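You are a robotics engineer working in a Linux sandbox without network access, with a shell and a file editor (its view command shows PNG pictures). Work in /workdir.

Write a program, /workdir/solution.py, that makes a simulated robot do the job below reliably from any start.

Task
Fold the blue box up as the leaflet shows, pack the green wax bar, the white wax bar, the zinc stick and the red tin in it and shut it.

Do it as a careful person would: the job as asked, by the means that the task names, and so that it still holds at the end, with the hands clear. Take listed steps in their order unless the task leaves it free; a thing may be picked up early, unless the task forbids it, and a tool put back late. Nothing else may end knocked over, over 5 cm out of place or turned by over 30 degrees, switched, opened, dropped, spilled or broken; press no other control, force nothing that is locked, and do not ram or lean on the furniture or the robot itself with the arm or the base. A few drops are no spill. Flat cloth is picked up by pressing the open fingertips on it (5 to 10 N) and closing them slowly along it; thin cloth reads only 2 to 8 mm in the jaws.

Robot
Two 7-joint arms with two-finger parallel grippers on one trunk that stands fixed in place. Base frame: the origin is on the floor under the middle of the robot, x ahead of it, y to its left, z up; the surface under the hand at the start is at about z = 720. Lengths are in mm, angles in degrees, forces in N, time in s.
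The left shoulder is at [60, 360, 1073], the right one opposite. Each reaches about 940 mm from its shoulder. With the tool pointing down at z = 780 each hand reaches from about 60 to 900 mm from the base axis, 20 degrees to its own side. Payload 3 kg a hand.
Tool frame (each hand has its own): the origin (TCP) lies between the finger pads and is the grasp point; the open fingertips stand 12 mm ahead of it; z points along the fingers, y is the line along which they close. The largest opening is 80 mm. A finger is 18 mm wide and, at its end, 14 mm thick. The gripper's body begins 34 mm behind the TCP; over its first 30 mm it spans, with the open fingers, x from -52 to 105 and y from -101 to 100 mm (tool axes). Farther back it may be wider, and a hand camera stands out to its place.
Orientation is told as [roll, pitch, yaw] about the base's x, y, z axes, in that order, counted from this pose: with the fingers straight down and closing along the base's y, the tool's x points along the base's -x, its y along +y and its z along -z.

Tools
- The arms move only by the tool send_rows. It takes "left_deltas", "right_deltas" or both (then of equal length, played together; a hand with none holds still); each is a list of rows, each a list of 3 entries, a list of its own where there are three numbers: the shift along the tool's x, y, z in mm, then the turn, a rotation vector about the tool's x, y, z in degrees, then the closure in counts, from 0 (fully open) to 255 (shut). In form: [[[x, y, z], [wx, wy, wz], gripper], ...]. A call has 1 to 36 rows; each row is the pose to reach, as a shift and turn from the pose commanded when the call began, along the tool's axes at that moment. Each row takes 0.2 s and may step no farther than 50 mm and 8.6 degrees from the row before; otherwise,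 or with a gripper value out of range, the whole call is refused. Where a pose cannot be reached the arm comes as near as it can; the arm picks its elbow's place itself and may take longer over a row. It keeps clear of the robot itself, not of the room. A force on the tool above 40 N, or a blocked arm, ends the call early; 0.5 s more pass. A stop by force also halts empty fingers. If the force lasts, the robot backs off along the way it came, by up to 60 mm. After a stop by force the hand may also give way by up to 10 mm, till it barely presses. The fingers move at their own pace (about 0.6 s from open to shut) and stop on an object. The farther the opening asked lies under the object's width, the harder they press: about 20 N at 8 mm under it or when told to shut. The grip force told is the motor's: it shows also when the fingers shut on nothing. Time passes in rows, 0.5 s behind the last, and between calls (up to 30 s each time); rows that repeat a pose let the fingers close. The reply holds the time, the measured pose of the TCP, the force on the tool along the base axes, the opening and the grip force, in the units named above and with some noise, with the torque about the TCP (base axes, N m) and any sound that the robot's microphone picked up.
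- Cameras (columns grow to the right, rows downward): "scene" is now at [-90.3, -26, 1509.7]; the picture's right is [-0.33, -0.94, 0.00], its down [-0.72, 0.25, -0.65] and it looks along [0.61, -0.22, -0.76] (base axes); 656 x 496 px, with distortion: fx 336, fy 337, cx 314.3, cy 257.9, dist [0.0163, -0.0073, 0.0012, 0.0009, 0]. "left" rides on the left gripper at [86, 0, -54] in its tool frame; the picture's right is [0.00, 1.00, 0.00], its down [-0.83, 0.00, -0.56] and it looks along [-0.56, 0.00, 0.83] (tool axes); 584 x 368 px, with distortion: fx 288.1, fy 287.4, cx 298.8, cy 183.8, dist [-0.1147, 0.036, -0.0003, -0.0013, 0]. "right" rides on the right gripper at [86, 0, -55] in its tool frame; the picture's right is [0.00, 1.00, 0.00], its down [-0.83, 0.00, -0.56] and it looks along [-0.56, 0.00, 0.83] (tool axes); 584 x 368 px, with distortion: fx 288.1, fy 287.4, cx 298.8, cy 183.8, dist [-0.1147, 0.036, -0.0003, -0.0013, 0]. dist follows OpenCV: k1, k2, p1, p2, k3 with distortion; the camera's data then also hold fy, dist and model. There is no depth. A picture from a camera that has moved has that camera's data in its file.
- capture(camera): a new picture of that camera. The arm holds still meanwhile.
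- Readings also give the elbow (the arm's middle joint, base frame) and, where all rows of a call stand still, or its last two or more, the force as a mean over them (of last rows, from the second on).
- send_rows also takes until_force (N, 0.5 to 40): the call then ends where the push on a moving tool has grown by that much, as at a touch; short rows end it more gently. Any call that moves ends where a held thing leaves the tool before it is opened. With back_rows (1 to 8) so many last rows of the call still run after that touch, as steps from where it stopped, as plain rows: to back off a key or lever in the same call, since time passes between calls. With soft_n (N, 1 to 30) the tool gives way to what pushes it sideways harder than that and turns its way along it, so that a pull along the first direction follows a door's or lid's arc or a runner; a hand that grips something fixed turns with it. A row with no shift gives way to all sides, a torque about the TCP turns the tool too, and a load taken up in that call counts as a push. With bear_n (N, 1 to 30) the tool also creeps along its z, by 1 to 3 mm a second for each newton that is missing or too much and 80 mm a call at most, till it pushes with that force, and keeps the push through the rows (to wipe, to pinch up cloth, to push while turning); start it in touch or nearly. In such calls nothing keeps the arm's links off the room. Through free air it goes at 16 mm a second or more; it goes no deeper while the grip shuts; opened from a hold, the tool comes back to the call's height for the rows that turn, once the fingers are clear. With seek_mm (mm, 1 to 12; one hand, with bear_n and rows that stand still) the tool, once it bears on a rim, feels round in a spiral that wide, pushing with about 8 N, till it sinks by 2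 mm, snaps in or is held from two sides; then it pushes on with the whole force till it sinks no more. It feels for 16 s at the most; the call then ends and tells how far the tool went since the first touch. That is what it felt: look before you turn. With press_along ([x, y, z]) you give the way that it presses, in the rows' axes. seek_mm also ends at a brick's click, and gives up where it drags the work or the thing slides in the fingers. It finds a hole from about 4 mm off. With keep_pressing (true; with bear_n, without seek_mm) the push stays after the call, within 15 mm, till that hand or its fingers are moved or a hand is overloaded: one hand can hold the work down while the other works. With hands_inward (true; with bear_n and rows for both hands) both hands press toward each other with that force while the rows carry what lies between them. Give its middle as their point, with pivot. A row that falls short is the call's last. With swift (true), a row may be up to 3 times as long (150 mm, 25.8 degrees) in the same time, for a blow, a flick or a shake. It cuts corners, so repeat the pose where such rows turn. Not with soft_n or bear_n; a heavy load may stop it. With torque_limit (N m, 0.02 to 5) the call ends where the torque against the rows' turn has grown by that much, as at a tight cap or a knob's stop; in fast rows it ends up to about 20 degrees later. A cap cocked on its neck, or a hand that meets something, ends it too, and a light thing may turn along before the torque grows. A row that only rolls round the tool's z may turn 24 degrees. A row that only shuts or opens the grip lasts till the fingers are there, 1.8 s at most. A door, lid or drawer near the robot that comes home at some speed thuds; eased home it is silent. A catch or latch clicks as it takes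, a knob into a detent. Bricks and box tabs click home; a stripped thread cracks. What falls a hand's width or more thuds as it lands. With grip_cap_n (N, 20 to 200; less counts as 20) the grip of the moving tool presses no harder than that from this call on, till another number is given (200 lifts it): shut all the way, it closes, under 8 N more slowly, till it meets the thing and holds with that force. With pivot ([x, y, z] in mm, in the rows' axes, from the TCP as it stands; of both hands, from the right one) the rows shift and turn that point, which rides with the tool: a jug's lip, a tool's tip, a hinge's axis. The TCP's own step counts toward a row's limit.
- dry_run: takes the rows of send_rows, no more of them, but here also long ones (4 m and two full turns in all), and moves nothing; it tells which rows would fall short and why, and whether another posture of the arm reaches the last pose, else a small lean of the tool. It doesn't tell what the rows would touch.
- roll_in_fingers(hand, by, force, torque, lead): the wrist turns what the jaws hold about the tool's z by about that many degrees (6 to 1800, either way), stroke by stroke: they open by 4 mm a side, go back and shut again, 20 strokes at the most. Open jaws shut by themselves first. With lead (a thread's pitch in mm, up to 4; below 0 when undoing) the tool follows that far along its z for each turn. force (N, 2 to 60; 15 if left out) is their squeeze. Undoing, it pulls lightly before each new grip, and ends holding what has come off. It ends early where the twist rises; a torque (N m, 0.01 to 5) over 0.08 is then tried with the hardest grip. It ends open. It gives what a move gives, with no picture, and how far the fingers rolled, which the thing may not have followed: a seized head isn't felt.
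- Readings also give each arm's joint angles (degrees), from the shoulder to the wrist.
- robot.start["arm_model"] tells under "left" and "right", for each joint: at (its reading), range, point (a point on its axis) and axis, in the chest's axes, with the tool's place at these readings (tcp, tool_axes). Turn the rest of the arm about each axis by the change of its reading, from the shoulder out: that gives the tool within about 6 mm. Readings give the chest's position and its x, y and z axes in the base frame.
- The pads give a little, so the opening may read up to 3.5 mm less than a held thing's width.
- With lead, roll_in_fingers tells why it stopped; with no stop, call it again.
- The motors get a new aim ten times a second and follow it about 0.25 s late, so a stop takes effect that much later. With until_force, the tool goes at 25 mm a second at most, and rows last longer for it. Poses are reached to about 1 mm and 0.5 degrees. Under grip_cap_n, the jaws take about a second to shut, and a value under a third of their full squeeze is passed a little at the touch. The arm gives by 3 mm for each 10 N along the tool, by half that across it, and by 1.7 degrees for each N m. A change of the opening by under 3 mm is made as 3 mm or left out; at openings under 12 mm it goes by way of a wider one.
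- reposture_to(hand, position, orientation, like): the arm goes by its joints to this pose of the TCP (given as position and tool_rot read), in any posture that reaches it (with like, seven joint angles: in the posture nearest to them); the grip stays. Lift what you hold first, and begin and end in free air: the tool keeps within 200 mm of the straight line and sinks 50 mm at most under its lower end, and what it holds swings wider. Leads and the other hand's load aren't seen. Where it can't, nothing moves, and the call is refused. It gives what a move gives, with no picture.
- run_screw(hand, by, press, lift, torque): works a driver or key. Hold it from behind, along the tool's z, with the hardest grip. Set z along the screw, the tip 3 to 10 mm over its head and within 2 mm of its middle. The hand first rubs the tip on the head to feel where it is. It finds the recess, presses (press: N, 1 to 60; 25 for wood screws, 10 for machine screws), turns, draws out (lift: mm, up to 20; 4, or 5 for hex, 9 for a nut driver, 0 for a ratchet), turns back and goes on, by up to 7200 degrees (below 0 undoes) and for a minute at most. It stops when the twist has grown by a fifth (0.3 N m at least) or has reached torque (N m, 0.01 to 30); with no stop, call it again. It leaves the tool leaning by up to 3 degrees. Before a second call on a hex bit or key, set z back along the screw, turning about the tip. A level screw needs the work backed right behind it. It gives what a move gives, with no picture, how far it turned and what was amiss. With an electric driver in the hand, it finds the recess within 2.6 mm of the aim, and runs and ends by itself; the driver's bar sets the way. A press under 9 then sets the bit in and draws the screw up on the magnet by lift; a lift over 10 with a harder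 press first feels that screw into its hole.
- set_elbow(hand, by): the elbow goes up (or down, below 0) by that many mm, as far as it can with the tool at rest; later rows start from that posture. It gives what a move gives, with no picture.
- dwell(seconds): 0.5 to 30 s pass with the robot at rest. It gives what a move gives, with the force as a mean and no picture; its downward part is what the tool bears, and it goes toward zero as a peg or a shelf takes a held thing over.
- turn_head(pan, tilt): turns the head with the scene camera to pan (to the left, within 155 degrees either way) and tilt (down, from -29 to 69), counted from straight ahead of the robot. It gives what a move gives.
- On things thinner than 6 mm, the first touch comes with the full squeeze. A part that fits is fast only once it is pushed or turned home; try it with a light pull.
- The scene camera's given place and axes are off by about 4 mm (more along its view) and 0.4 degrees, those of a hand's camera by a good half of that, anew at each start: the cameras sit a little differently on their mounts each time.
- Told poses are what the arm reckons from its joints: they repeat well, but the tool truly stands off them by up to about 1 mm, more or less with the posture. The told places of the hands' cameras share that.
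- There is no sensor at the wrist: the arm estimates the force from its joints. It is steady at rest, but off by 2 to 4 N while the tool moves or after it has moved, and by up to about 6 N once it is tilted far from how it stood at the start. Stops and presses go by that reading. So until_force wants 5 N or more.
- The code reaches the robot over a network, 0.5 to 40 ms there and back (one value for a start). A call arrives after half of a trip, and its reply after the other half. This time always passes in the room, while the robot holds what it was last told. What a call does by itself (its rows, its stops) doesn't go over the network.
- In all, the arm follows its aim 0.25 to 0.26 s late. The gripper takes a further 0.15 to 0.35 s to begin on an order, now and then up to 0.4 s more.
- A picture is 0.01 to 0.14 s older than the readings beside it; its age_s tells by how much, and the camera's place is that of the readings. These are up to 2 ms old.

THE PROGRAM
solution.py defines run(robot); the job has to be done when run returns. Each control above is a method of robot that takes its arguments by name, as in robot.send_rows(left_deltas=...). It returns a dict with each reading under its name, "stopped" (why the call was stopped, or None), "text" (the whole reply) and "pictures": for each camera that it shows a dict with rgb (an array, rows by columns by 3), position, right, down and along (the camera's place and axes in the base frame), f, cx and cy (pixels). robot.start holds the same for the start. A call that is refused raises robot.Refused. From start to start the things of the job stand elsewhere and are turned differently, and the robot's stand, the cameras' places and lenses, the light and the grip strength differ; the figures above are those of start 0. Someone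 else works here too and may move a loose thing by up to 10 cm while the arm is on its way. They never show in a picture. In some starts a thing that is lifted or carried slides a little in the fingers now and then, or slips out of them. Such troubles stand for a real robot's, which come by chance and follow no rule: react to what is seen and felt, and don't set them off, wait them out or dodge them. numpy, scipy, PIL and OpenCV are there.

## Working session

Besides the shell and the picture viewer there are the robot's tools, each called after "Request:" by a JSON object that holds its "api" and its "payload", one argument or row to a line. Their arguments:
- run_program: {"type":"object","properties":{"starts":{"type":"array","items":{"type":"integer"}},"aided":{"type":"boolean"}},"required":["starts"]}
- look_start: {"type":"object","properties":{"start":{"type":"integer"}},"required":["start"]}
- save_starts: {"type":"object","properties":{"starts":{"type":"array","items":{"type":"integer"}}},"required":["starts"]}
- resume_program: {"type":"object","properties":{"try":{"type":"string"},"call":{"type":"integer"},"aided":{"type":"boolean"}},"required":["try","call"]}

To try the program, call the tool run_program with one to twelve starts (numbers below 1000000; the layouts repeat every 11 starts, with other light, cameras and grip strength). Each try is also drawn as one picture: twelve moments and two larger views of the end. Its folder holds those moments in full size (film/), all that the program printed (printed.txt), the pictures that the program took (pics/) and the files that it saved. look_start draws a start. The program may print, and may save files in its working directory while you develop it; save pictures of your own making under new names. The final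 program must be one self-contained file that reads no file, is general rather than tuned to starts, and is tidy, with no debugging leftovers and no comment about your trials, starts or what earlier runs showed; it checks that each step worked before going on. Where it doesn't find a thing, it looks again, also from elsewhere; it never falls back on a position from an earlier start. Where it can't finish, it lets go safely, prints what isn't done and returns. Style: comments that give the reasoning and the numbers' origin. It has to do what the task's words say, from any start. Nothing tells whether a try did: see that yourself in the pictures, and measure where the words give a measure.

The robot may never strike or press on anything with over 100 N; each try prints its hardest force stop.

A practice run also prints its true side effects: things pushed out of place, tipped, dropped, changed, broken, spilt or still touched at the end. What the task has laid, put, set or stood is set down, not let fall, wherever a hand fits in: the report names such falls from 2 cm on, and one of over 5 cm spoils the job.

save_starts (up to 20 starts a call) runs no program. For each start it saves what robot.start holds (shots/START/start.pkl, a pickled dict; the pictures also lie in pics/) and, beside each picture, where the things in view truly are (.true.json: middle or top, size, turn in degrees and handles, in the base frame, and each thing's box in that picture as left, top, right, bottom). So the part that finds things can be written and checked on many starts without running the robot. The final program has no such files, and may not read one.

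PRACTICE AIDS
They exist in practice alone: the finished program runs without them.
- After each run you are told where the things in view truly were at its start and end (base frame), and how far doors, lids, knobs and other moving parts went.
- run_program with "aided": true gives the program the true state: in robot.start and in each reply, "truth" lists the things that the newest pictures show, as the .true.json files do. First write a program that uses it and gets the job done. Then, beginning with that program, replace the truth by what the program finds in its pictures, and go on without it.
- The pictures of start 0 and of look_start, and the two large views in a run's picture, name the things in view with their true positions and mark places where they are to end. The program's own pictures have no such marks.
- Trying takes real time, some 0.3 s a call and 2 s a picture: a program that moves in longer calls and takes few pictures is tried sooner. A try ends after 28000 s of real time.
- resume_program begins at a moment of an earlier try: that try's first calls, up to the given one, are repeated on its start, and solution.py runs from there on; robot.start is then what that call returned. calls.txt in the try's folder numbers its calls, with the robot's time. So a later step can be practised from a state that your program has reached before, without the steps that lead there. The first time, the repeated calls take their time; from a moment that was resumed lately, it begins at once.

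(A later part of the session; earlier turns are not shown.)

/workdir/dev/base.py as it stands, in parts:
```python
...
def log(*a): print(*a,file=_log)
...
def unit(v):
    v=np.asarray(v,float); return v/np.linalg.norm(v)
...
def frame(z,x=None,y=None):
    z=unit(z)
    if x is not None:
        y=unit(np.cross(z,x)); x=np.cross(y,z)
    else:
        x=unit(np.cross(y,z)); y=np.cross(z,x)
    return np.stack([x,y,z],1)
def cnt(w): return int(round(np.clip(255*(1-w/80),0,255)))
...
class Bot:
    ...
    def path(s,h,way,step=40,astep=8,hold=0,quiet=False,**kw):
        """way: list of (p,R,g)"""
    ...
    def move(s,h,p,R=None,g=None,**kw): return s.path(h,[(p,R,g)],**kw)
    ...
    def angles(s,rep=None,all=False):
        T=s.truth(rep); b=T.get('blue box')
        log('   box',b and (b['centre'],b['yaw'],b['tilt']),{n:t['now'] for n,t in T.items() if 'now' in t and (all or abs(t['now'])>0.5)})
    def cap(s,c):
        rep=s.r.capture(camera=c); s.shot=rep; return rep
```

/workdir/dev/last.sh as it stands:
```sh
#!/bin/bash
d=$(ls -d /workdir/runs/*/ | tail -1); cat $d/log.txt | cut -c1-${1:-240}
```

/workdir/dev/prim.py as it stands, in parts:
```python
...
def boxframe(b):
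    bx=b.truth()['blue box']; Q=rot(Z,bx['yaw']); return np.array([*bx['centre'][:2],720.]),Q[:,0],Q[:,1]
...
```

Request:
{"api": "run_program", "payload": {
  "starts": [7],
  "aided": true
}}

```text
start 7: the program crashed; ended at 173 s after 72 calls; force stops 1, the hardest at 40 N; side effects: kit box front is still touched; kit box left front ear is still touched; picture: runs/020_start7/film.png
truly, at the start (base frame, mm): blue box middle [628.0, -283.0, 721.0], turned -91.0 degrees; green wax bar middle [508.0, -56.0, 732.0], turned -62.0 degrees; blue box inside top [629.0, -283.0, 723.0], turned -91.0 degrees; white wax bar middle [599.0, 6.0, 732.0], turned 4.0 degrees; zinc stick middle [561.0, -484.0, 733.0], turned 80.0 degrees; red tin middle [762.0, -463.0, 731.0], turned 30.0 degrees; blue box left side middle [630.0, -172.0, 721.0], turned to 0.0 degrees (shut 90.0, open 0.0); blue box left front ear middle [540.0, -171.0, 721.0], turned to 0.0 degrees (shut 90.0, open 0.0); blue box left back ear middle [718.0, -174.0, 721.0], turned to 0.0 degrees (shut 90.0, open 0.0); blue box right front ear middle [536.0, -393.0, 721.0], turned to 0.0 degrees (shut 90.0, open 0.0); blue box inner wall middle [494.0, -281.0, 721.0], turned to 0.0 degrees (shut 90.0, open 0.0); blue box left lid wing middle [804.0, -185.0, 721.0], turned to 0.0 degrees (shut 90.0, open 0.0); blue box wall top middle [516.0, -281.0, 721.0], turned to -0.0 degrees (shut 90.0, open 0.0); blue box front wall middle [539.0, -282.0, 721.0], turned to -0.0 degrees (shut 90.0, open 0.0); blue box right side middle [626.0, -394.0, 721.0], turned to 0.0 degrees (shut 90.0, open 0.0); blue box back wall middle [716.0, -285.0, 721.0], turned to -0.0 degrees (shut 90.0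, open 0.0)
truly, at the end (base frame, mm): blue box middle [579.0, -311.0, 722.0], turned -123.0 degrees; green wax bar middle [508.0, -56.0, 732.0], turned -62.0 degrees; blue box inside top [580.0, -312.0, 723.0], turned -123.0 degrees; white wax bar middle [599.0, 6.0, 732.0], turned 4.0 degrees; zinc stick middle [561.0, -484.0, 733.0], turned 80.0 degrees; red tin middle [740.0, -538.0, 731.0], turned 91.0 degrees; blue box left front ear middle [557.0, -208.0, 747.0], turned to 69.7 degrees (shut 90.0, open 0.0); blue box front wall middle [504.0, -263.0, 721.0], turned to -0.0 degrees (shut 90.0, open 0.0); blue box wall top middle [485.0, -251.0, 722.0], turned to 0.2 degrees (shut 90.0, open 0.0); blue box inner wall middle [466.0, -239.0, 722.0], turned to 0.0 degrees (shut 90.0, open 0.0); blue box left side middle [631.0, -230.0, 740.0], turned to 73.1 degrees (shut 90.0, open 0.0); blue box right front ear middle [474.0, -340.0, 750.0], turned to 73.5 degrees (shut 90.0, open 0.0); blue box right side middle [524.0, -396.0, 739.0], turned to 60.9 degrees (shut 90.0, open 0.0); blue box left back ear middle [706.0, -277.0, 740.0], turned to -1.1 degrees (shut 90.0, open 0.0); blue box back wall middle [653.0, -360.0, 722.0], turned to -0.0 degrees (shut 90.0, open 0.0); blue box right back ear middle [598.0, -444.0, 738.0], turned to -1.2 degrees (shut 90.0, open 0.0)
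truly, parts that move: blue box left side turns from 90 (shut) to 0 (open) degrees: 0 at the start, 0 to 135.7 on the way, 73.1 at the end; blue box left front ear turns from 90 (shut) to 0 (open) degrees: 0 at the start, -2.7 to 95.5 on the way, 69.7 at the end; blue box left back ear turns from 90 (shut) to 0 (open) degrees: 0 at the start, -2.7 to 0.1 on the way, -1.1 at the end; blue box right front ear turns from 90 (shut) to 0 (open) degrees: 0 at the start, -2.1 to 135.4 on the way, 73.5 at the end; blue box inner wall turns from 90 (shut) to 0 (open) degrees: 0 at the start, 0 to 0 on the way, 0 at the end; blue box left lid wing turns from 90 (shut) to 0 (open) degrees: 0 at the start, 0 to 0 on the way, 0 at the end; blue box wall top turns from 90 (shut) to 0 (open) degrees: -0 at the start, -0 to 0.2 on the way, 0.2 at the end; blue box front wall turns from 90 (shut) to 0 (open) degrees: -0 at the start, -0 to 0.1 on the way, -0 at the end
Traceback (most recent call last):
  File "solution.py", line 198, in run
    for sx in (1,-1): ear(b,sx,sy,sx)
                      ~~~^^^^^^^^^^^^
  File "solution.py", line 180, in ear
    v.go(grip(37,22,sg*52)+[v.pose(22,t,az=sg*a) for a in np.linspace(52,0,10)[1:]],hold=1)
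    ~~~~^^^^^^^^^^^^^^^^^^^^^^^^^^^^^^^^^^^^^^^^^^^^^^^^^^^^^^^^^^^^^^^^^^^^^^^^^^^^^^^^^^^
  File "solution.py", line 96, in go
    if s.b.last['stopped']: s.rep('STOP'); raise Slip('stop')
                                           ^^^^^^^^^^^^^^^^^^
<run_path>.Slip: stop
```

```bash
cd /workdir && dev/last.sh 200
```

```text
t7.9 right [ 628.  -283.   730.2] err [0.4 0.2 4.6] 0.1 F [-2.0, 0.9, 8.7] w 80.0 
t10.6 right [ 565.  -255.   730.2] err [ 3.2 -0.1  4.6] 0.6 F [5.0, -0.5, 9.5] w 80.0 
   box ([578.0, -262.0, 721.0], -96.0, 0) {}
   box ([576.0, -262.0, 721.0], -96.0, 0) {}
right side D 39
s1      t32 in (-54.1 1.0) out (34.3 17.1) tilt 10.3 w 75.8/68.1 gf 20 F 4 -2 27 [24.9] D40.8 [577.0, -260.0] -96.0 
s       t46 in (-49.3 1.1) out (24.8 26.6) tilt 19.0 w 64.4/61.2 gf 10 F 7 1 32 [53.4] D36.2 [577.0, -260.0] -96.0 
s       t63 in (-52.1 0.3) out (6.2 23.1) tilt 21.4 w 48.6/49.6 gf 0 F 7 -3 30 [92.8] D39.4 [577.0, -258.0] -96.0 
s       t67 in (-52.7 0.3) out (-13.1 15.3) tilt 20.8 w 28.4/28.2 gf 0 F 8 0 31 [135.4] D39.4 [577.0, -258.0] -96.0 
   rest [73.5]
left side D 39
s1      t94 in (-50.1 0.4) out (34.3 17.3) tilt 11.3 w 72.0/68.1 gf 10 F 4 2 27 [26.3] D36.4 [577.0, -259.0] -96.0 
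s       t108 in (-48.7 1.0) out (24.2 26.9) tilt 19.6 w 63.4/60.5 gf 10 F 6 1 31 [55.3] D36.4 [576.0, -260.0] -96.0 
s       t125 in (-49.7 0.4) out (7.2 23.9) tilt 22.4 w 47.6/46.7 gf 0 F 11 4 31 [91.1] D36.2 [576.0, -262.0] -96.0 
s       t130 in (-50.9 0.4) out (-13.3 15.2) tilt 21.5 w 26.4/26.0 gf 2 F 5 2 30 [135.7] D36.2 [576.0, -262.0] -96.0 
   rest [74.0]
right front ear
pressed t142 in (-14.0 2.5) out (79.1 12.0) tilt 5.8 w 79.6/80.0 gf 0 F 2 2 15 [-0.9, 73.3] D0.0 [576.0, -262.0] -95.0 
in      t145 in (-12.0 2.4) out (22.6 6.2) tilt 6.3 w 20.8/22.0 gf 0 F 7 1 17 [78.7, 81.9] D0.0 [579.0, -260.0] -96.0 
round   t148 in (-13.5 2.3) out (8.3 6.3) tilt 3.6 w 21.4/22.0 gf 0 F 4 2 17 [135.4, 69.9] D0.0 [579.0, -260.0] -96.0 
out     t150 in (-16.6 1.9) out (14.9 7.3) tilt 3.3 w 37.8/37.0 gf 2 F -2 6 16 [133.0, 61.9] D0.0 [584.0, -266.0] -93.0 
   rest [73.9, 60.9]
left front ear
pressed t163 in (-14.0 2.6) out (79.1 12.1) tilt 5.8 w 79.6/80.0 gf 0 F 1 -2 14 [-1.1, 73.7] D0.0 [586.0, -271.0] -93.0 
in      t166 in (-10.4 2.2) out (24.6 6.2) tilt 6.5 w 21.2/22.0 gf 0 F 6 -2 16 [75.1, 88.3] D0.0 [588.0, -274.0] -93.0 
round   t169 in (-13.4 2.3) out (8.6 6.6) tilt 4.0 w 21.8/22.0 gf 0 F 3 -2 14 [95.5, 83.7] D0.0 [569.0, -306.0] -123.0 
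out     t172 in (-16.0 1.9) out (15.7 7.5) tilt 3.6 w 37.6/37.0 gf 3 F -5 -5 16 [62.2, 73.6] D0.0 [577.0, -316.0] -122.0 
STOP    t173 in (-12.2 2.7) out (13.2 7.1) tilt 3.5 w 27.2/22.0 gf 0 F 1 1 2 [69.7, 73.1] D0.0 [579.0, -311.0] -123.0 stopped in row 2 (right hand): the force on the tool passed its limit 
```

```bash
cd /workdir
sed -n 48,58p runs/020_start7/calls.txt | cut -c1-150
cat > dev/two.py <<'EOF'
def other(h): return 'left' if h=='right' else 'right'
def hold(b,h,p,cam,N=24,w=0):
    R=frame(-Z,x=cam); b.path(h,[(p+150*Z,R,cnt(w)),(p+20*Z,R)],hold=2,quiet=True); F0=np.array(b.last[h+'_contact_force'])
    b.move(h,p+11*Z,step=3,hold=1,quiet=True); press(b,h,N,F0)
def press(b,h,N,F0,n=3):
    for i in range(n):
        e=np.array([0,0,N])-(np.array(b.last[h+'_contact_force'])-F0)
        if i and abs(e[2])<2.5 and np.linalg.norm(e[:2])<3.5: break
        b.move(h,b.p[h]-e*np.array([.3,.3,.42]),step=4,hold=2,quiet=True)
    log('hold',h,np.round(np.array(b.last[h+'_contact_force'])-F0,1)); b.angles()
def unhold(b,h,up=140):
    p=np.array(b.last[h+'_position']); b.move(h,p+4*Z,step=4,quiet=True); b.move(h,p+up*Z,quiet=True)
def ear2(b,h,sx,sy,final=160,lean=14):
    c,ex,ey=boxframe(b); A=-sx*ex; B=-sy*ey; O=c+sx*91.5*ex+sy*66.5*ey+1.5*Z; l=np.radians(lean); m=A*np.cos(l)+Z*np.sin(l)
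    R=frame(-Z,x=-A); tip=8
    pts=np.array([sa*9*A+sb*hw*B+(tip+z-1.5)*Z for sa in(-1,1) for sb in(-1,1) for hw,z in((14,0),(14,15),(23,29))])
    def at(e,gap=0):
        e=np.radians(e); d=-np.cos(e)*B+np.sin(e)*m; n=-np.sin(e)*B-np.cos(e)*m
        dh=unit(d*[1,1,0]); nh=unit(n*[1,1,0]); nu=(1.5+gap-np.min((pts+27*dh)@n))/(nh@n)
        q=O+27*dh+nu*nh; q[2]=720+tip+12; return q
    b.path(h,[(at(0,9)+110*Z,R,255),(at(0,9),R)],quiet=True)
    for E in (np.arange(0,91,10),np.arange(100,final+1,10)):
        b.path(h,[(at(e),) for e in E],step=8,hold=1); b.angles()
    b.path(h,[(at(e),) for e in np.arange(final-15,60,-15)],step=10,hold=1,quiet=True)
    b.move(h,b.p[h]+110*Z,quiet=True); b.angles()
EOF
cat dev/base.py dev/prim.py dev/two.py > solution.py; cat >> solution.py <<'EOF'
def run(robot):
    b=Bot(robot); b.cap('scene')
    c,ex,ey=boxframe(b)
    b.path('right',[(b.p['right']+80*Z,),(c+130*ex+200*Z,frame(-Z,x=-ey)),(c+130*ex+200*Z,frame(-Z,x=ex))])
    for h,sx in (('right',1),('left',-1)):
        c,ex,ey=boxframe(b)
        hold(b,other(h),c-sx*55*ex+10*ey,-sx*ex)
        ear2(b,h,sx,-1); ear2(b,h,sx,1)
        unhold(b,other(h))
        b.move(h,c+sx*110*ex+150*Z,quiet=True); b.move(other(h),c-sx*110*ex+150*Z,quiet=True)
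    b.cap('scene'); b.angles()
EOF
```

```text
48 115.5 s send_rows
49 116.6 s send_rows
50 117.8 s send_rows
51 119.2 s send_rows
52 125.0 s send_rows
53 129.5 s send_rows
54 133.1 s send_rows
55 135.0 s send_rows
56 136.0 s send_rows
57 138.3 s send_rows
58 140.5 s send_rows
```

Request:
{"api": "resume_program", "payload": {
  "try": "020_start7",
  "call": 56,
  "aided": true
}}

```text
start 7: the program ran to its end; ended at 222 s after 42 calls; force stops 1, the hardest at 44 N; side effects: none; picture: runs/021_start7/film.png
truly, at the start (base frame, mm): blue box middle [628.0, -283.0, 721.0], turned -91.0 degrees; green wax bar middle [508.0, -56.0, 732.0], turned -62.0 degrees; blue box inside top [629.0, -283.0, 723.0], turned -91.0 degrees; white wax bar middle [599.0, 6.0, 732.0], turned 4.0 degrees; zinc stick middle [561.0, -484.0, 733.0], turned 80.0 degrees; red tin middle [762.0, -463.0, 731.0], turned 30.0 degrees; blue box left side middle [630.0, -172.0, 721.0], turned to 0.0 degrees (shut 90.0, open 0.0); blue box left front ear middle [540.0, -171.0, 721.0], turned to 0.0 degrees (shut 90.0, open 0.0); blue box left back ear middle [718.0, -174.0, 721.0], turned to 0.0 degrees (shut 90.0, open 0.0); blue box right front ear middle [536.0, -393.0, 721.0], turned to 0.0 degrees (shut 90.0, open 0.0); blue box inner wall middle [494.0, -281.0, 721.0], turned to 0.0 degrees (shut 90.0, open 0.0); blue box left lid wing middle [804.0, -185.0, 721.0], turned to 0.0 degrees (shut 90.0, open 0.0); blue box wall top middle [516.0, -281.0, 721.0], turned to -0.0 degrees (shut 90.0, open 0.0); blue box front wall middle [539.0, -282.0, 721.0], turned to -0.0 degrees (shut 90.0, open 0.0); blue box right side middle [626.0, -394.0, 721.0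], turned to 0.0 degrees (shut 90.0, open 0.0); blue box back wall middle [716.0, -285.0, 721.0], turned to -0.0 degrees (shut 90.0, open 0.0)
truly, at the end (base frame, mm): blue box middle [631.0, -213.0, 722.0], turned -101.0 degrees; green wax bar middle [508.0, -3.0, 732.0], turned -67.0 degrees; blue box inside top [632.0, -213.0, 723.0], turned -101.0 degrees; white wax bar middle [599.0, 6.0, 732.0], turned 4.0 degrees; zinc stick middle [561.0, -484.0, 733.0], turned 80.0 degrees; red tin middle [762.0, -463.0, 731.0], turned 30.0 degrees; blue box left front ear middle [562.0, -100.0, 740.0], turned to 1.4 degrees (shut 90.0, open 0.0); blue box left side middle [650.0, -117.0, 740.0], turned to 72.8 degrees (shut 90.0, open 0.0); blue box right front ear middle [524.0, -287.0, 741.0], turned to 9.3 degrees (shut 90.0, open 0.0); blue box right side middle [611.0, -308.0, 740.0], turned to 73.3 degrees (shut 90.0, open 0.0); blue box left back ear middle [736.0, -135.0, 740.0], turned to -1.1 degrees (shut 90.0, open 0.0); blue box right back ear middle [698.0, -325.0, 740.0], turned to 1.4 degrees (shut 90.0, open 0.0); blue box front wall middle [544.0, -195.0, 721.0], turned to -0.0 degrees (shut 90.0, open 0.0); blue box wall top middle [521.0, -191.0, 722.0], turned to 0.6 degrees (shut 90.0, open 0.0); blue box inner wall middle [499.0, -186.0, 722.0], turned to 0.8 degrees (shut 90.0, open 0.0); blue box back wall middle [718.0, -230.0, 722.0], turned to -0.0 degrees (shut 90.0, open 0.0)
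truly, parts that move: blue box left side turns from 90 (shut) to 0 (open) degrees: 0 at the start, 0 to 135.7 on the way, 72.8 at the end; blue box left front ear turns from 90 (shut) to 0 (open) degrees: 0 at the start, -2.7 to 2.1 on the way, 1.4 at the end; blue box left back ear turns from 90 (shut) to 0 (open) degrees: 0 at the start, -2.7 to 0.1 on the way, -1.1 at the end; blue box right front ear turns from 90 (shut) to 0 (open) degrees: 0 at the start, -2.1 to 24.5 on the way, 9.3 at the end; blue box inner wall turns from 90 (shut) to 0 (open) degrees: 0 at the start, 0 to 0.8 on the way, 0.8 at the end; blue box left lid wing turns from 90 (shut) to 0 (open) degrees: 0 at the start, 0 to 0 on the way, 0 at the end; blue box wall top turns from 90 (shut) to 0 (open) degrees: -0 at the start, -0 to 5.4 on the way, 0.6 at the end; blue box front wall turns from 90 (shut) to 0 (open) degrees: -0 at the start, -7.5 to 0.2 on the way, -0 at the end
```

```bash
cd /workdir && dev/last.sh 220 | sed 's/right /R /g; s/left /L /g'
```

```text
t140.6 R [ 563.7 -391.5  920. ] err [1.  0.3 0.8] 0.5 F [1.4, 2.6, 0.1] w 66.4 
hold L [-2.4  2.7 24. ]
   box ([576.0, -263.0, 721.0], -95.0, 0) {'L side': 74.0, 'L back ear': -1.1, 'L front ear': -1.1, 'R side': 73.3, 'R back ear': -1.2}
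t155.2 R [ 479.7 -319.3  740. ] err [-9.2 -7.5  2.3] 1.2 F [-24.4, -22.8, 8.6] w 0.0 
   box ([583.0, -255.0, 723.0], -97.0, 2) {'R front ear': 24.5, 'L side': 74.0, 'wall top': 5.4, 'front wall': -7.5, 'L back ear': -1.1, 'inner wall': 0.7, 'back wall': 1.7, 'R side': 108.8, 'L front ear
t156.3 R [ 524.2 -328.2  740. ] err [-45.7   4.3   1.6] 1.2 F [0.4, 1.2, -0.8] w 0.0 stopped in row 3 (R hand): the force on the tool passed its limit at 44 N ; the commanded pose is now the measured one
   box ([602.0, -234.0, 721.0], -99.0, 0) {'R front ear': 10.5, 'L side': 73.9, 'L front ear': -1.1, 'R side': 79.1, 'wall top': 0.6, 'inner wall': 0.8, 'L back ear': -1.1, 'R back ear': -1.2}
   box ([618.0, -220.0, 722.0], -99.0, 0) {'L side': 73.8, 'wall top': 0.6, 'L front ear': -1.1, 'R side': 73.6, 'inner wall': 0.8, 'R front ear': 9.5, 'L back ear': -1.1, 'R back ear': -1.2}
t167.9 R [ 697.8 -297.9  740. ] err [-1.  -1.2  0.1] 0.3 F [1.0, 0.0, -0.2] w 0.0 
   box ([616.0, -185.0, 722.0], -100.0, 0) {'R back ear': 9.7, 'R side': 93.8, 'wall top': 0.6, 'R front ear': 9.5, 'L side': 73.7, 'inner wall': 0.8}
t170.2 R [ 652.5 -295.8  740. ] err [-0.7 -0.7  0.1] 0.2 F [1.4, 1.0, -0.6] w 0.0 
   box ([603.0, -164.0, 722.0], -105.0, 0) {'R back ear': 1.4, 'R side': 73.6, 'R front ear': 9.5, 'wall top': 0.6, 'L side': 73.7, 'inner wall': 0.8}
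   box ([603.0, -164.0, 722.0], -105.0, 0) {'R side': 73.6, 'R back ear': 1.4, 'R front ear': 9.5, 'wall top': 0.6, 'L side': 73.7, 'inner wall': 0.8, 'L back ear': -1.1}
hold R [0.1 1.5 9.8]
   box ([603.0, -164.0, 722.0], -105.0, 0) {'R side': 73.6, 'R back ear': 1.4, 'R front ear': 9.5, 'L side': 73.7, 'L front ear': 2.1, 'L back ear': -1.1, 'wall top': 0.6, 'inner wall': 0.8}
t192.5 L [531.8 -78.1 740. ] err [13.2  5.9 17.6] 1.3 F [0.5, -1.1, 0.5] w 0.0 
   box ([609.0, -196.0, 722.0], -98.0, 0) {'L front ear': 1.5, 'L side': 74.4, 'wall top': 0.6, 'R side': 73.3, 'inner wall': 0.8, 'R front ear': 9.4, 'R back ear': 1.4, 'L back ear': -1.1}
t194.9 L [576.6 -85.  740. ] err [13.9  6.7 18.5] 1.3 F [1.5, -0.6, 0.0] w 0.0 
   box ([632.0, -211.0, 722.0], -102.0, 0) {'L front ear': 1.4, 'L side': 72.8, 'wall top': 0.6, 'R side': 73.3, 'R front ear': 9.3, 'inner wall': 0.8, 'L back ear': -1.1, 'R back ear': 1.4}
   box ([631.0, -213.0, 722.0], -101.0, 0) {'R side': 73.3, 'L front ear': 1.4, 'R front ear': 9.3, 'wall top': 0.6, 'inner wall': 0.8, 'L side': 72.8, 'R back ear': 1.4, 'L back ear': -1.1}
t202.5 L [ 732.6 -167.   740. ] err [ -6.6  64.5 131.7] 1.1 F [0.8, -0.2, -0.4] w 0.0 L hand out of reach, approached as far as the arm can: row 2 (row 2: the arm is stretched; short by 6.0 mm and 0.0 degrees)
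   box ([631.0, -213.0, 722.0], -101.0, 0) {'R side': 73.3, 'L back ear': -1.1, 'R front ear': 9.3, 'L side': 72.8, 'wall top': 0.6, 'inner wall': 0.8, 'R back ear': 1.4, 'L front ear': 1.4}
t204.8 L [ 689.3 -153.5  740. ] err [ -7.1  64.8 130.7] 1.2 F [1.9, 0.2, 1.4] w 0.0 
   box ([631.0, -213.0, 722.0], -101.0, 0) {'R side': 73.3, 'L side': 72.8, 'R front ear': 9.3, 'L back ear': -1.1, 'wall top': 0.6, 'inner wall': 0.8, 'R back ear': 1.4, 'L front ear': 1.4}
   box ([631.0, -213.0, 722.0], -101.0, 0) {'R side': 73.3, 'R front ear': 9.3, 'wall top': 0.6, 'inner wall': 0.8, 'L side': 72.8, 'R back ear': 1.4, 'L front ear': 1.4, 'L back ear': -1.1}
   box ([631.0, -213.0, 722.0], -101.0, 0) {'L front ear': 1.4, 'L side': 72.8, 'R front ear': 9.3, 'R side': 73.3, 'L back ear': -1.1, 'R back ear': 1.4, 'wall top': 0.6, 'inner wall': 0.8}
```

```bash
cd /workdir && ls runs && cat dev/base.py
```

```text
002_start0
003_start7
004_start7
005_start7
006_start7
007_start7
008_start7
009_start7
010_start7
011_start7
012_start7
013_start7
014_start7
015_start7
016_start6
016_start7
017_start7
018_start6
019_start7
020_start7
021_start7
import numpy as np, cv2, json, pickle
from scipy.spatial.transform import Rotation as Rot, Slerp
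_log=open('log.txt','w',buffering=1)
def log(*a): print(*a,file=_log)
R0 = np.diag([-1.0, 1.0, -1.0])
def rpy2R(rpy): return Rot.from_euler('xyz', rpy, degrees=True).as_matrix() @ R0
def R2rpy(R): return Rot.from_matrix(R @ R0).as_euler('xyz', degrees=True)
def unit(v):
    v=np.asarray(v,float); return v/np.linalg.norm(v)
def rot(axis,deg): return Rot.from_rotvec(unit(axis)*np.radians(deg)).as_matrix()
def frame(z,x=None,y=None):
    z=unit(z)
    if x is not None:
        y=unit(np.cross(z,x)); x=np.cross(y,z)
    else:
        x=unit(np.cross(y,z)); y=np.cross(z,x)
    return np.stack([x,y,z],1)
def cnt(w): return int(round(np.clip(255*(1-w/80),0,255)))
H=('left','right')
class Bot:
    def __init__(s, robot):
        s.r=robot; s.last=robot.start; s.p={}; s.R={}; s.g={}
        for h in H:
            s.sync(h); w=s.last[h+'_gripper_width']; s.g[h]=255 if w<1.5 else cnt(w)
    def sync(s,h):
        s.p[h]=np.array(s.last[h+'_position'],float); s.R[h]=rpy2R(s.last[h+'_tool_rot'])
    def path(s,h,way,step=40,astep=8,hold=0,quiet=False,**kw):
        """way: list of (p,R,g)"""
        P=[];p0,R_0,g0=s.p[h],s.R[h],s.g[h]
        for w in way:
            p=np.asarray(w[0],float); R=w[1] if len(w)>1 and w[1] is not None else R_0; g=w[2] if len(w)>2 and w[2] is not None else g0
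            rv=Rot.from_matrix(R_0.T@R).as_rotvec()
            n=int(max(1,np.ceil(np.linalg.norm(p-p0)/step),np.ceil(np.degrees(np.linalg.norm(rv))/astep)))
            for i in range(1,n+1): P.append((p0+(p-p0)*i/n,R_0@Rot.from_rotvec(rv*i/n).as_matrix(),g))
            p0,R_0,g0=p,R,g
        P+=[P[-1]]*hold
        while P:
            Q,P=P[:36],P[36:]
            rows=[[(s.R[h].T@(p-s.p[h])).tolist(),Rot.from_matrix(s.R[h].T@R).as_rotvec(degrees=True).tolist(),g] for p,R,g in Q]
            rep=s.last=s.r.send_rows(**{h+'_deltas':rows},**kw)
            s.p[h],s.R[h],s.g[h]=Q[-1]
            err=np.array(rep[h+'_position'])-s.p[h]; ea=np.degrees(Rot.from_matrix(s.R[h].T@rpy2R(rep[h+'_tool_rot'])).magnitude())
            if not quiet: log('t%.1f'%rep['time'],h,np.round(s.p[h],1),'err',np.round(err,1),'%.1f'%ea,'F',rep[h+'_contact_force'],'w',rep[h+'_gripper_width'],s.extra(rep).replace('the force on the tool changed by as much as was asked; the commanded pose now lies on the row\'s line, as far along as the tool got','TOUCH').replace('(the readings are from after the stop)','')[:260])
            if rep['stopped'] or 'bear_n' in kw: s.sync(h)
            if rep['stopped']: break
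        return rep
    def extra(s,rep):
        skip=('time','left_','right_','chest','head','left joints','right joints','stops so far')
        return ' | '.join(l for l in rep['text'].split('\n') if not l.startswith(skip))
    def move(s,h,p,R=None,g=None,**kw): return s.path(h,[(p,R,g)],**kw)
    def truth(s,rep=None):
        return {t['name'].replace('blue box ',''):t for t in (rep or s.last).get('truth',[])}
    def angles(s,rep=None,all=False):
        T=s.truth(rep); b=T.get('blue box')
        log('   box',b and (b['centre'],b['yaw'],b['tilt']),{n:t['now'] for n,t in T.items() if 'now' in t and (all or abs(t['now'])>0.5)})
    def cap(s,c):
        rep=s.r.capture(camera=c); s.shot=rep; return rep
```

```bash
cd /workdir && cat dev/prim.py && cat dev/two.py && cat dev/last.sh && cat dev/cam.py
```

```text
Z=np.array([0,0,1.])
def boxframe(b):
    bx=b.truth()['blue box']; Q=rot(Z,bx['yaw']); return np.array([*bx['centre'][:2],720.]),Q[:,0],Q[:,1]
def meas(b,h):
    r=b.last; return np.array(r[h+'_position']),rpy2R(r[h+'_tool_rot']),r[h+'_gripper_width']
def stroke_pose(L,D,d,a,cap=22):
    """opening and tilt that put the worker pad on the panel at angle a"""
    a=np.radians(a); pv=np.array([-D-14,3.-1.5*min(1,a/.3)])
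    n=np.array([np.sin(a),-np.cos(a)]); O=np.array([0,1.5])+1.5*n-pv
    E=O+L*np.array([np.cos(a),np.sin(a)])
    t=min(np.arctan2(E[1],E[0])-np.arcsin(d/np.hypot(*E)),np.radians(cap))
    if a>np.pi/2: t=min(np.radians(cap),np.arctan2(*(E-d*np.array([np.cos(a),np.sin(a)]))[::-1]))
    u=np.array([np.cos(t),np.sin(t)])
    return (E@u if a-t<np.pi/2 else O@n/(u@n))-14,np.degrees(t)
class Slip(Exception): pass
class Vice:
    """one finger presses the card at D inside the hinge, the other works"""
    def __init__(s,b,names,hinge,out,D,cam,h='right'):
        s.b,s.names,s.hinge,s.out,s.D,s.cam,s.h=b,names,hinge,out,D,cam,h
        s.off=np.zeros(3); s.F0=np.zeros(3); s.h0=hinge; s.verbose=False
    def pose(s,w,t,up=0,lag=0,az=0):
        sink=1.5*np.clip(t/8,0,1); o=rot(Z,az)@s.out
        t=np.radians(t); u=o*np.cos(t)+Z*np.sin(t); z=o*np.sin(t)-Z*np.cos(t)
        pv=s.hinge+s.out*(-s.D-14)+(3-sink)*Z
        p=pv+u*(14+w/2)-12*z+s.off+up*Z
        t+=np.radians(lag); u=o*np.cos(t)+Z*np.sin(t); z=o*np.sin(t)-Z*np.cos(t)
        return p,frame(z,y=-u*s.cam)
    def F(s): return np.array(s.b.last[s.h+'_contact_force'])-s.F0
    def tips(s):
        p,R,w=meas(s.b,s.h); return p+R@[0,s.cam*(w/2+14),12],p+R@[0,-s.cam*w/2,12]
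    def rep(s,tag):
        b=s.b; p,R,w=meas(b,s.h); f=lambda q:'(%.1f %.1f)'%((q-s.hinge)@s.out,q[2]-720)
        T=b.truth(); ax=np.cross(s.out,Z); F=s.F(); bx=T.get('blue box',{}); i,o=s.tips()
        log('%-7s t%.0f in'%(tag,b.last['time']),f(i),'out',f(o),'tilt %.1f w %.1f/%.1f gf %.0f'%(np.degrees(np.arcsin(R[:,2]@s.out)),w,80*(1-b.g[s.h]/255),b.last[s.h+'_gripper_force']),
            'F %.0f %.0f %.0f'%(F@s.out,F@ax,F[2]),[T[n]['now'] for n in s.names if n in T],'D%.1f'%s.D,bx.get('centre',[0,0])[:2],bx.get('yaw'),(b.last['stopped'] or '')[:70])
    def go(s,way,tag=None,**kw):
        s.b.path(s.h,way,quiet=True,**kw)
        if tag: s.rep(tag)
        if s.b.last['stopped']: s.rep('STOP'); raise Slip('stop')
    def null(s,N,k=1,side=0): s.off-=k*(N*Z+side*s.out-s.F())*np.array([.3,.3,.42])
    def rebase(s,D=None):
        """the hinge lies D beyond the holding finger, wherever that now is"""
        old=s.hinge-s.out*(s.D+14); s.D=s.D if D is None else D
        shift=((s.tips()[0]-old)@s.out)*s.out
        s.hinge=old+shift+s.out*(s.D+14); s.off=s.off-shift
    def bear(s,N,w,t):
        for i in range(3):
            s.null(N); s.go([s.pose(w,t)],step=3,hold=2)
            if abs(s.F()[2]-N)<2.5 and np.linalg.norm(s.F()[:2])<3.5: break
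        s.rebase()
    def seat(s,L,N,high=80):
        """come down outside the edge, nudge it with the pad, then press"""
        w=s.D+L; s.off=7*s.out; up=(w+28)*np.sin(np.radians(3))-3-1.5
        s.go([(*s.pose(w,-3,high),cnt(w)),(*s.pose(w,-3,up+5),cnt(w))],hold=3); s.F0=np.array(s.b.last[s.h+'_contact_force'])
        way=[s.pose(w,-3,up)]; s.hinge=s.hinge-2*s.out; s.off=0*Z
        way+=[s.pose(w,-3,up),s.pose(w,-1.6,-1.5)]
        s.off=-6*Z; way+=[s.pose(w,-.8)]
        s.go(way,step=2.5,astep=.7,hold=2); s.bear(N,w,-.6)
    def reseat(s,L,d,a,D,N,w,t):
        """let the panel spring back, step the holder to D and press again"""
        wo=min(80,stroke_pose(L,s.D,d,a)[0]+4); off=s.off.copy()
        way=[(*s.pose(wo,t),cnt(wo))]*2; t0=max(-.6,stroke_pose(L,D,d,a)[1]); way+=[s.pose(wo,t0+2)]
        s.go(way,step=4,astep=2.5,hold=1); s.rebase()
        s.off=0*Z; way=[s.pose(wo,t0,2)]
        x=stroke_pose(L,D,d,a)[0]-D; s.D=min(D,77.5-x); wo=min(80,s.D+x+3)
        way+=[(*s.pose(wo,t0,2),cnt(wo))]*3+[s.pose(wo,t0,-1)]; s.off=-6*Z; way+=[s.pose(wo,t0)]
        s.go(way,step=3,hold=2); s.bear(N,wo,t0)
    def bite(s,L,d,a,under=10):
        wc,t=stroke_pose(L,s.D,d,a); t=max(t,-.6)
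        s.go([(*s.pose(wc-1,t),cnt(wc-under))]*2,step=2,hold=0,grip_cap_n=20)
        s.rebase(s.D+meas(s.b,s.h)[2]+1.2-wc)
        if s.verbose: s.rep('closed')
    def stroke(s,L,d,a0,a1,da,lead,tag):
        way=[]; g=80*(1-s.b.g[s.h]/255)
        for a in np.linspace(a0,a1,int((a1-a0)/da)+2)[1:]:
            w,t=stroke_pose(L,s.D,d,a)
            wl=stroke_pose(L,s.D,d,min(a+3*da,a1))[0]-np.interp(a,[0,50,80],[lead,lead,0])
            if wl<g-3.2 or (a==a1 and wl<g-1): g=min(wl,g-3.2)
            way.append((*s.pose(w,t,lag=np.interp(a,[0,15,60,120],[1,2.3,2,0])),cnt(g)))
        s.go(way,tag,hold=3,grip_cap_n=20)
        return w,t
    def leave(s,w,t,wo):
        b,h=s.b,s.h; s.off=1*Z
        b.path(h,[s.pose(w,t),(*s.pose(w,t,4),cnt(wo))]+[s.pose(w,t,4)]*2,step=4,quiet=True)
        b.move(h,b.p[h]+70*Z,quiet=True); log('   rest',[b.truth().get(n,{}).get('now') for n in s.names])
def crease(b,name,hinge,out,L,D,cam,final,N=26,h='right',names=None):
    v=Vice(b,names or [name],hinge,out,D,cam,h); log(name,'D',D)
    w=D+L; t=0; ok=False
    try:
        v.seat(L,N+2)
        v.bite(L,0,0); v.null(N,.6,3)
        w,t=v.stroke(L,0,0,27,2,0,'s1')
        if b.last[h+'_gripper_force']<2.5: raise Slip
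        for a0,a1,d in ((7,50,3.8),(24,final,12)):
            v.reseat(L,d,a0,D+2,N+2,w,t)
            v.bite(L,d,a0); v.null(N,.6,3)
            if a1>100:
                w,t=v.stroke(L,d,a0,90,3,5,'s'); v.rebase(); v.null(N,.6); a0=90
            w,t=v.stroke(L,d,a0,a1,3 if a1>100 else 2,5,'s')
            if a1<100 and b.last[h+'_gripper_force']<2.5: raise Slip
        way=[]; g=w; ok=True
        for a in np.arange(a1,68,-6):
            w,t=stroke_pose(L,v.D,d,a)
            if w>g+3.2: g=w
            way.append((*v.pose(w,t),cnt(g)))
        v.go(way,hold=3)
    except Slip: pass
    v.leave(w,t,min(80,w+8))
    return ok
def ear(b,sx,sy,cam,final=160,N=16):
    c,ex,ey=boxframe(b); side='right' if sx>0 else 'left'; name=side+(' back' if sy>0 else ' front')+' ear'; log(name)
    A=-sx*ex; B=-sy*ey; O=c+sx*91.5*ex+sy*66.5*ey; P=O+68*A
    out=-A*np.cos(np.radians(24))-B*np.sin(np.radians(24)); sg=np.sign(np.cross(out,B)[2])
    v=Vice(b,[name,side+' side'],P+14*out,out,0,cam); t=7
    v.off=6*out; v.go([(*v.pose(80,t,70),0),v.pose(80,t,6)],hold=2); v.F0=np.array(b.last['right_contact_force'])
    v.off=0*Z; way=[v.pose(80,t,6),v.pose(80,t,1)]; v.off=-4*Z; v.go(way+[v.pose(80,t)],step=3,hold=2); v.bear(N,80,t); v.rep('pressed')
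    def grip(w0,w1,az):
        W=np.linspace(w0,w1,int(abs(w1-w0)/7)+2)
        return [(*v.pose(W[max(i-1,0)],t,az=az),cnt(W[min(i+1,len(W)-1)])) for i in range(len(W)+1)]
    v.go(grip(80,22,0),'in',hold=2,grip_cap_n=20)
    v.go([v.pose(22,t,az=sg*a) for a in np.linspace(0,52,10)[1:]],'round',hold=1)
    v.go(grip(22,37,sg*52),'out',hold=2)
    v.go(grip(37,22,sg*52)+[v.pose(22,t,az=sg*a) for a in np.linspace(52,0,10)[1:]],hold=1)
    v.leave(22,t,22)
def drag(b,target,yaw,N=12):
    c,ex,ey=boxframe(b); h='right'; R=frame(-Z,x=-ey); y0=b.truth()['blue box']['yaw']
    b.path(h,[(c+90*Z,R,0),(c+19*Z,R,0)],hold=1,quiet=True)
    b.move(h,c+(15-N*.4)*Z,step=3,hold=1)
    b.move(h,np.array([*target,720+15-N*.4]),rot(Z,yaw-y0)@R,step=8,astep=2,hold=2); b.angles()
    b.move(h,b.p[h]+10*Z,step=4,quiet=True); b.move(h,b.p[h]+80*Z,quiet=True); b.angles()
def other(h): return 'left' if h=='right' else 'right'
def hold(b,h,p,cam,N=24,w=0):
    R=frame(-Z,x=cam); b.path(h,[(p+150*Z,R,cnt(w)),(p+20*Z,R)],hold=2,quiet=True); F0=np.array(b.last[h+'_contact_force'])
    b.move(h,p+11*Z,step=3,hold=1,quiet=True); press(b,h,N,F0)
def press(b,h,N,F0,n=3):
    for i in range(n):
        e=np.array([0,0,N])-(np.array(b.last[h+'_contact_force'])-F0)
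        if i and abs(e[2])<2.5 and np.linalg.norm(e[:2])<3.5: break
        b.move(h,b.p[h]-e*np.array([.3,.3,.42]),step=4,hold=2,quiet=True)
    log('hold',h,np.round(np.array(b.last[h+'_contact_force'])-F0,1)); b.angles()
def unhold(b,h,up=140):
    p=np.array(b.last[h+'_position']); b.move(h,p+4*Z,step=4,quiet=True); b.move(h,p+up*Z,quiet=True)
def ear2(b,h,sx,sy,final=160,lean=14):
    c,ex,ey=boxframe(b); A=-sx*ex; B=-sy*ey; O=c+sx*91.5*ex+sy*66.5*ey+1.5*Z; l=np.radians(lean); m=A*np.cos(l)+Z*np.sin(l)
    R=frame(-Z,x=-A); tip=8
    pts=np.array([sa*9*A+sb*hw*B+(tip+z-1.5)*Z for sa in(-1,1) for sb in(-1,1) for hw,z in((14,0),(14,15),(23,29))])
    def at(e,gap=0):
        e=np.radians(e); d=-np.cos(e)*B+np.sin(e)*m; n=-np.sin(e)*B-np.cos(e)*m
        dh=unit(d*[1,1,0]); nh=unit(n*[1,1,0]); nu=(1.5+gap-np.min((pts+27*dh)@n))/(nh@n)
        q=O+27*dh+nu*nh; q[2]=720+tip+12; return q
    b.path(h,[(at(0,9)+110*Z,R,255),(at(0,9),R)],quiet=True)
    for E in (np.arange(0,91,10),np.arange(100,final+1,10)):
        b.path(h,[(at(e),) for e in E],step=8,hold=1); b.angles()
    b.path(h,[(at(e),) for e in np.arange(final-15,60,-15)],step=10,hold=1,quiet=True)
    b.move(h,b.p[h]+110*Z,quiet=True); b.angles()
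#!/bin/bash
d=$(ls -d /workdir/runs/*/ | tail -1); cat $d/log.txt | cut -c1-${1:-240}
import numpy as np, cv2, json
def load(path):
    c=json.load(open(path+'.json')); c['rgb']=cv2.cvtColor(cv2.imread(path+'.png'),cv2.COLOR_BGR2RGB); return c
def project(c,P):
    P=np.asarray(P,float); d=P-np.asarray(c['position'])
    z=d@np.asarray(c['along']); x=d@np.asarray(c['right'])/z; y=d@np.asarray(c['down'])/z
    k1,k2,p1,p2,k3=c['dist']; r2=x*x+y*y; k=1+k1*r2+k2*r2**2+k3*r2**3
    xd=x*k+2*p1*x*y+p2*(r2+2*x*x); yd=y*k+p1*(r2+2*y*y)+2*p2*x*y
    return np.stack([c['f']*xd+c['cx'],c['fy']*yd+c['cy']],-1)
def ortho(c,o,ex,ey,xr,yr,res):
    xs=np.arange(xr[0],xr[1],res); ys=np.arange(yr[1],yr[0],-res)
    X,Y=np.meshgrid(xs,ys)
    P=np.asarray(o)+X[...,None]*np.asarray(ex)+Y[...,None]*np.asarray(ey)
    uv=project(c,P).astype(np.float32)
    return cv2.remap(c['rgb'],uv[...,0],uv[...,1],cv2.INTER_CUBIC)
```

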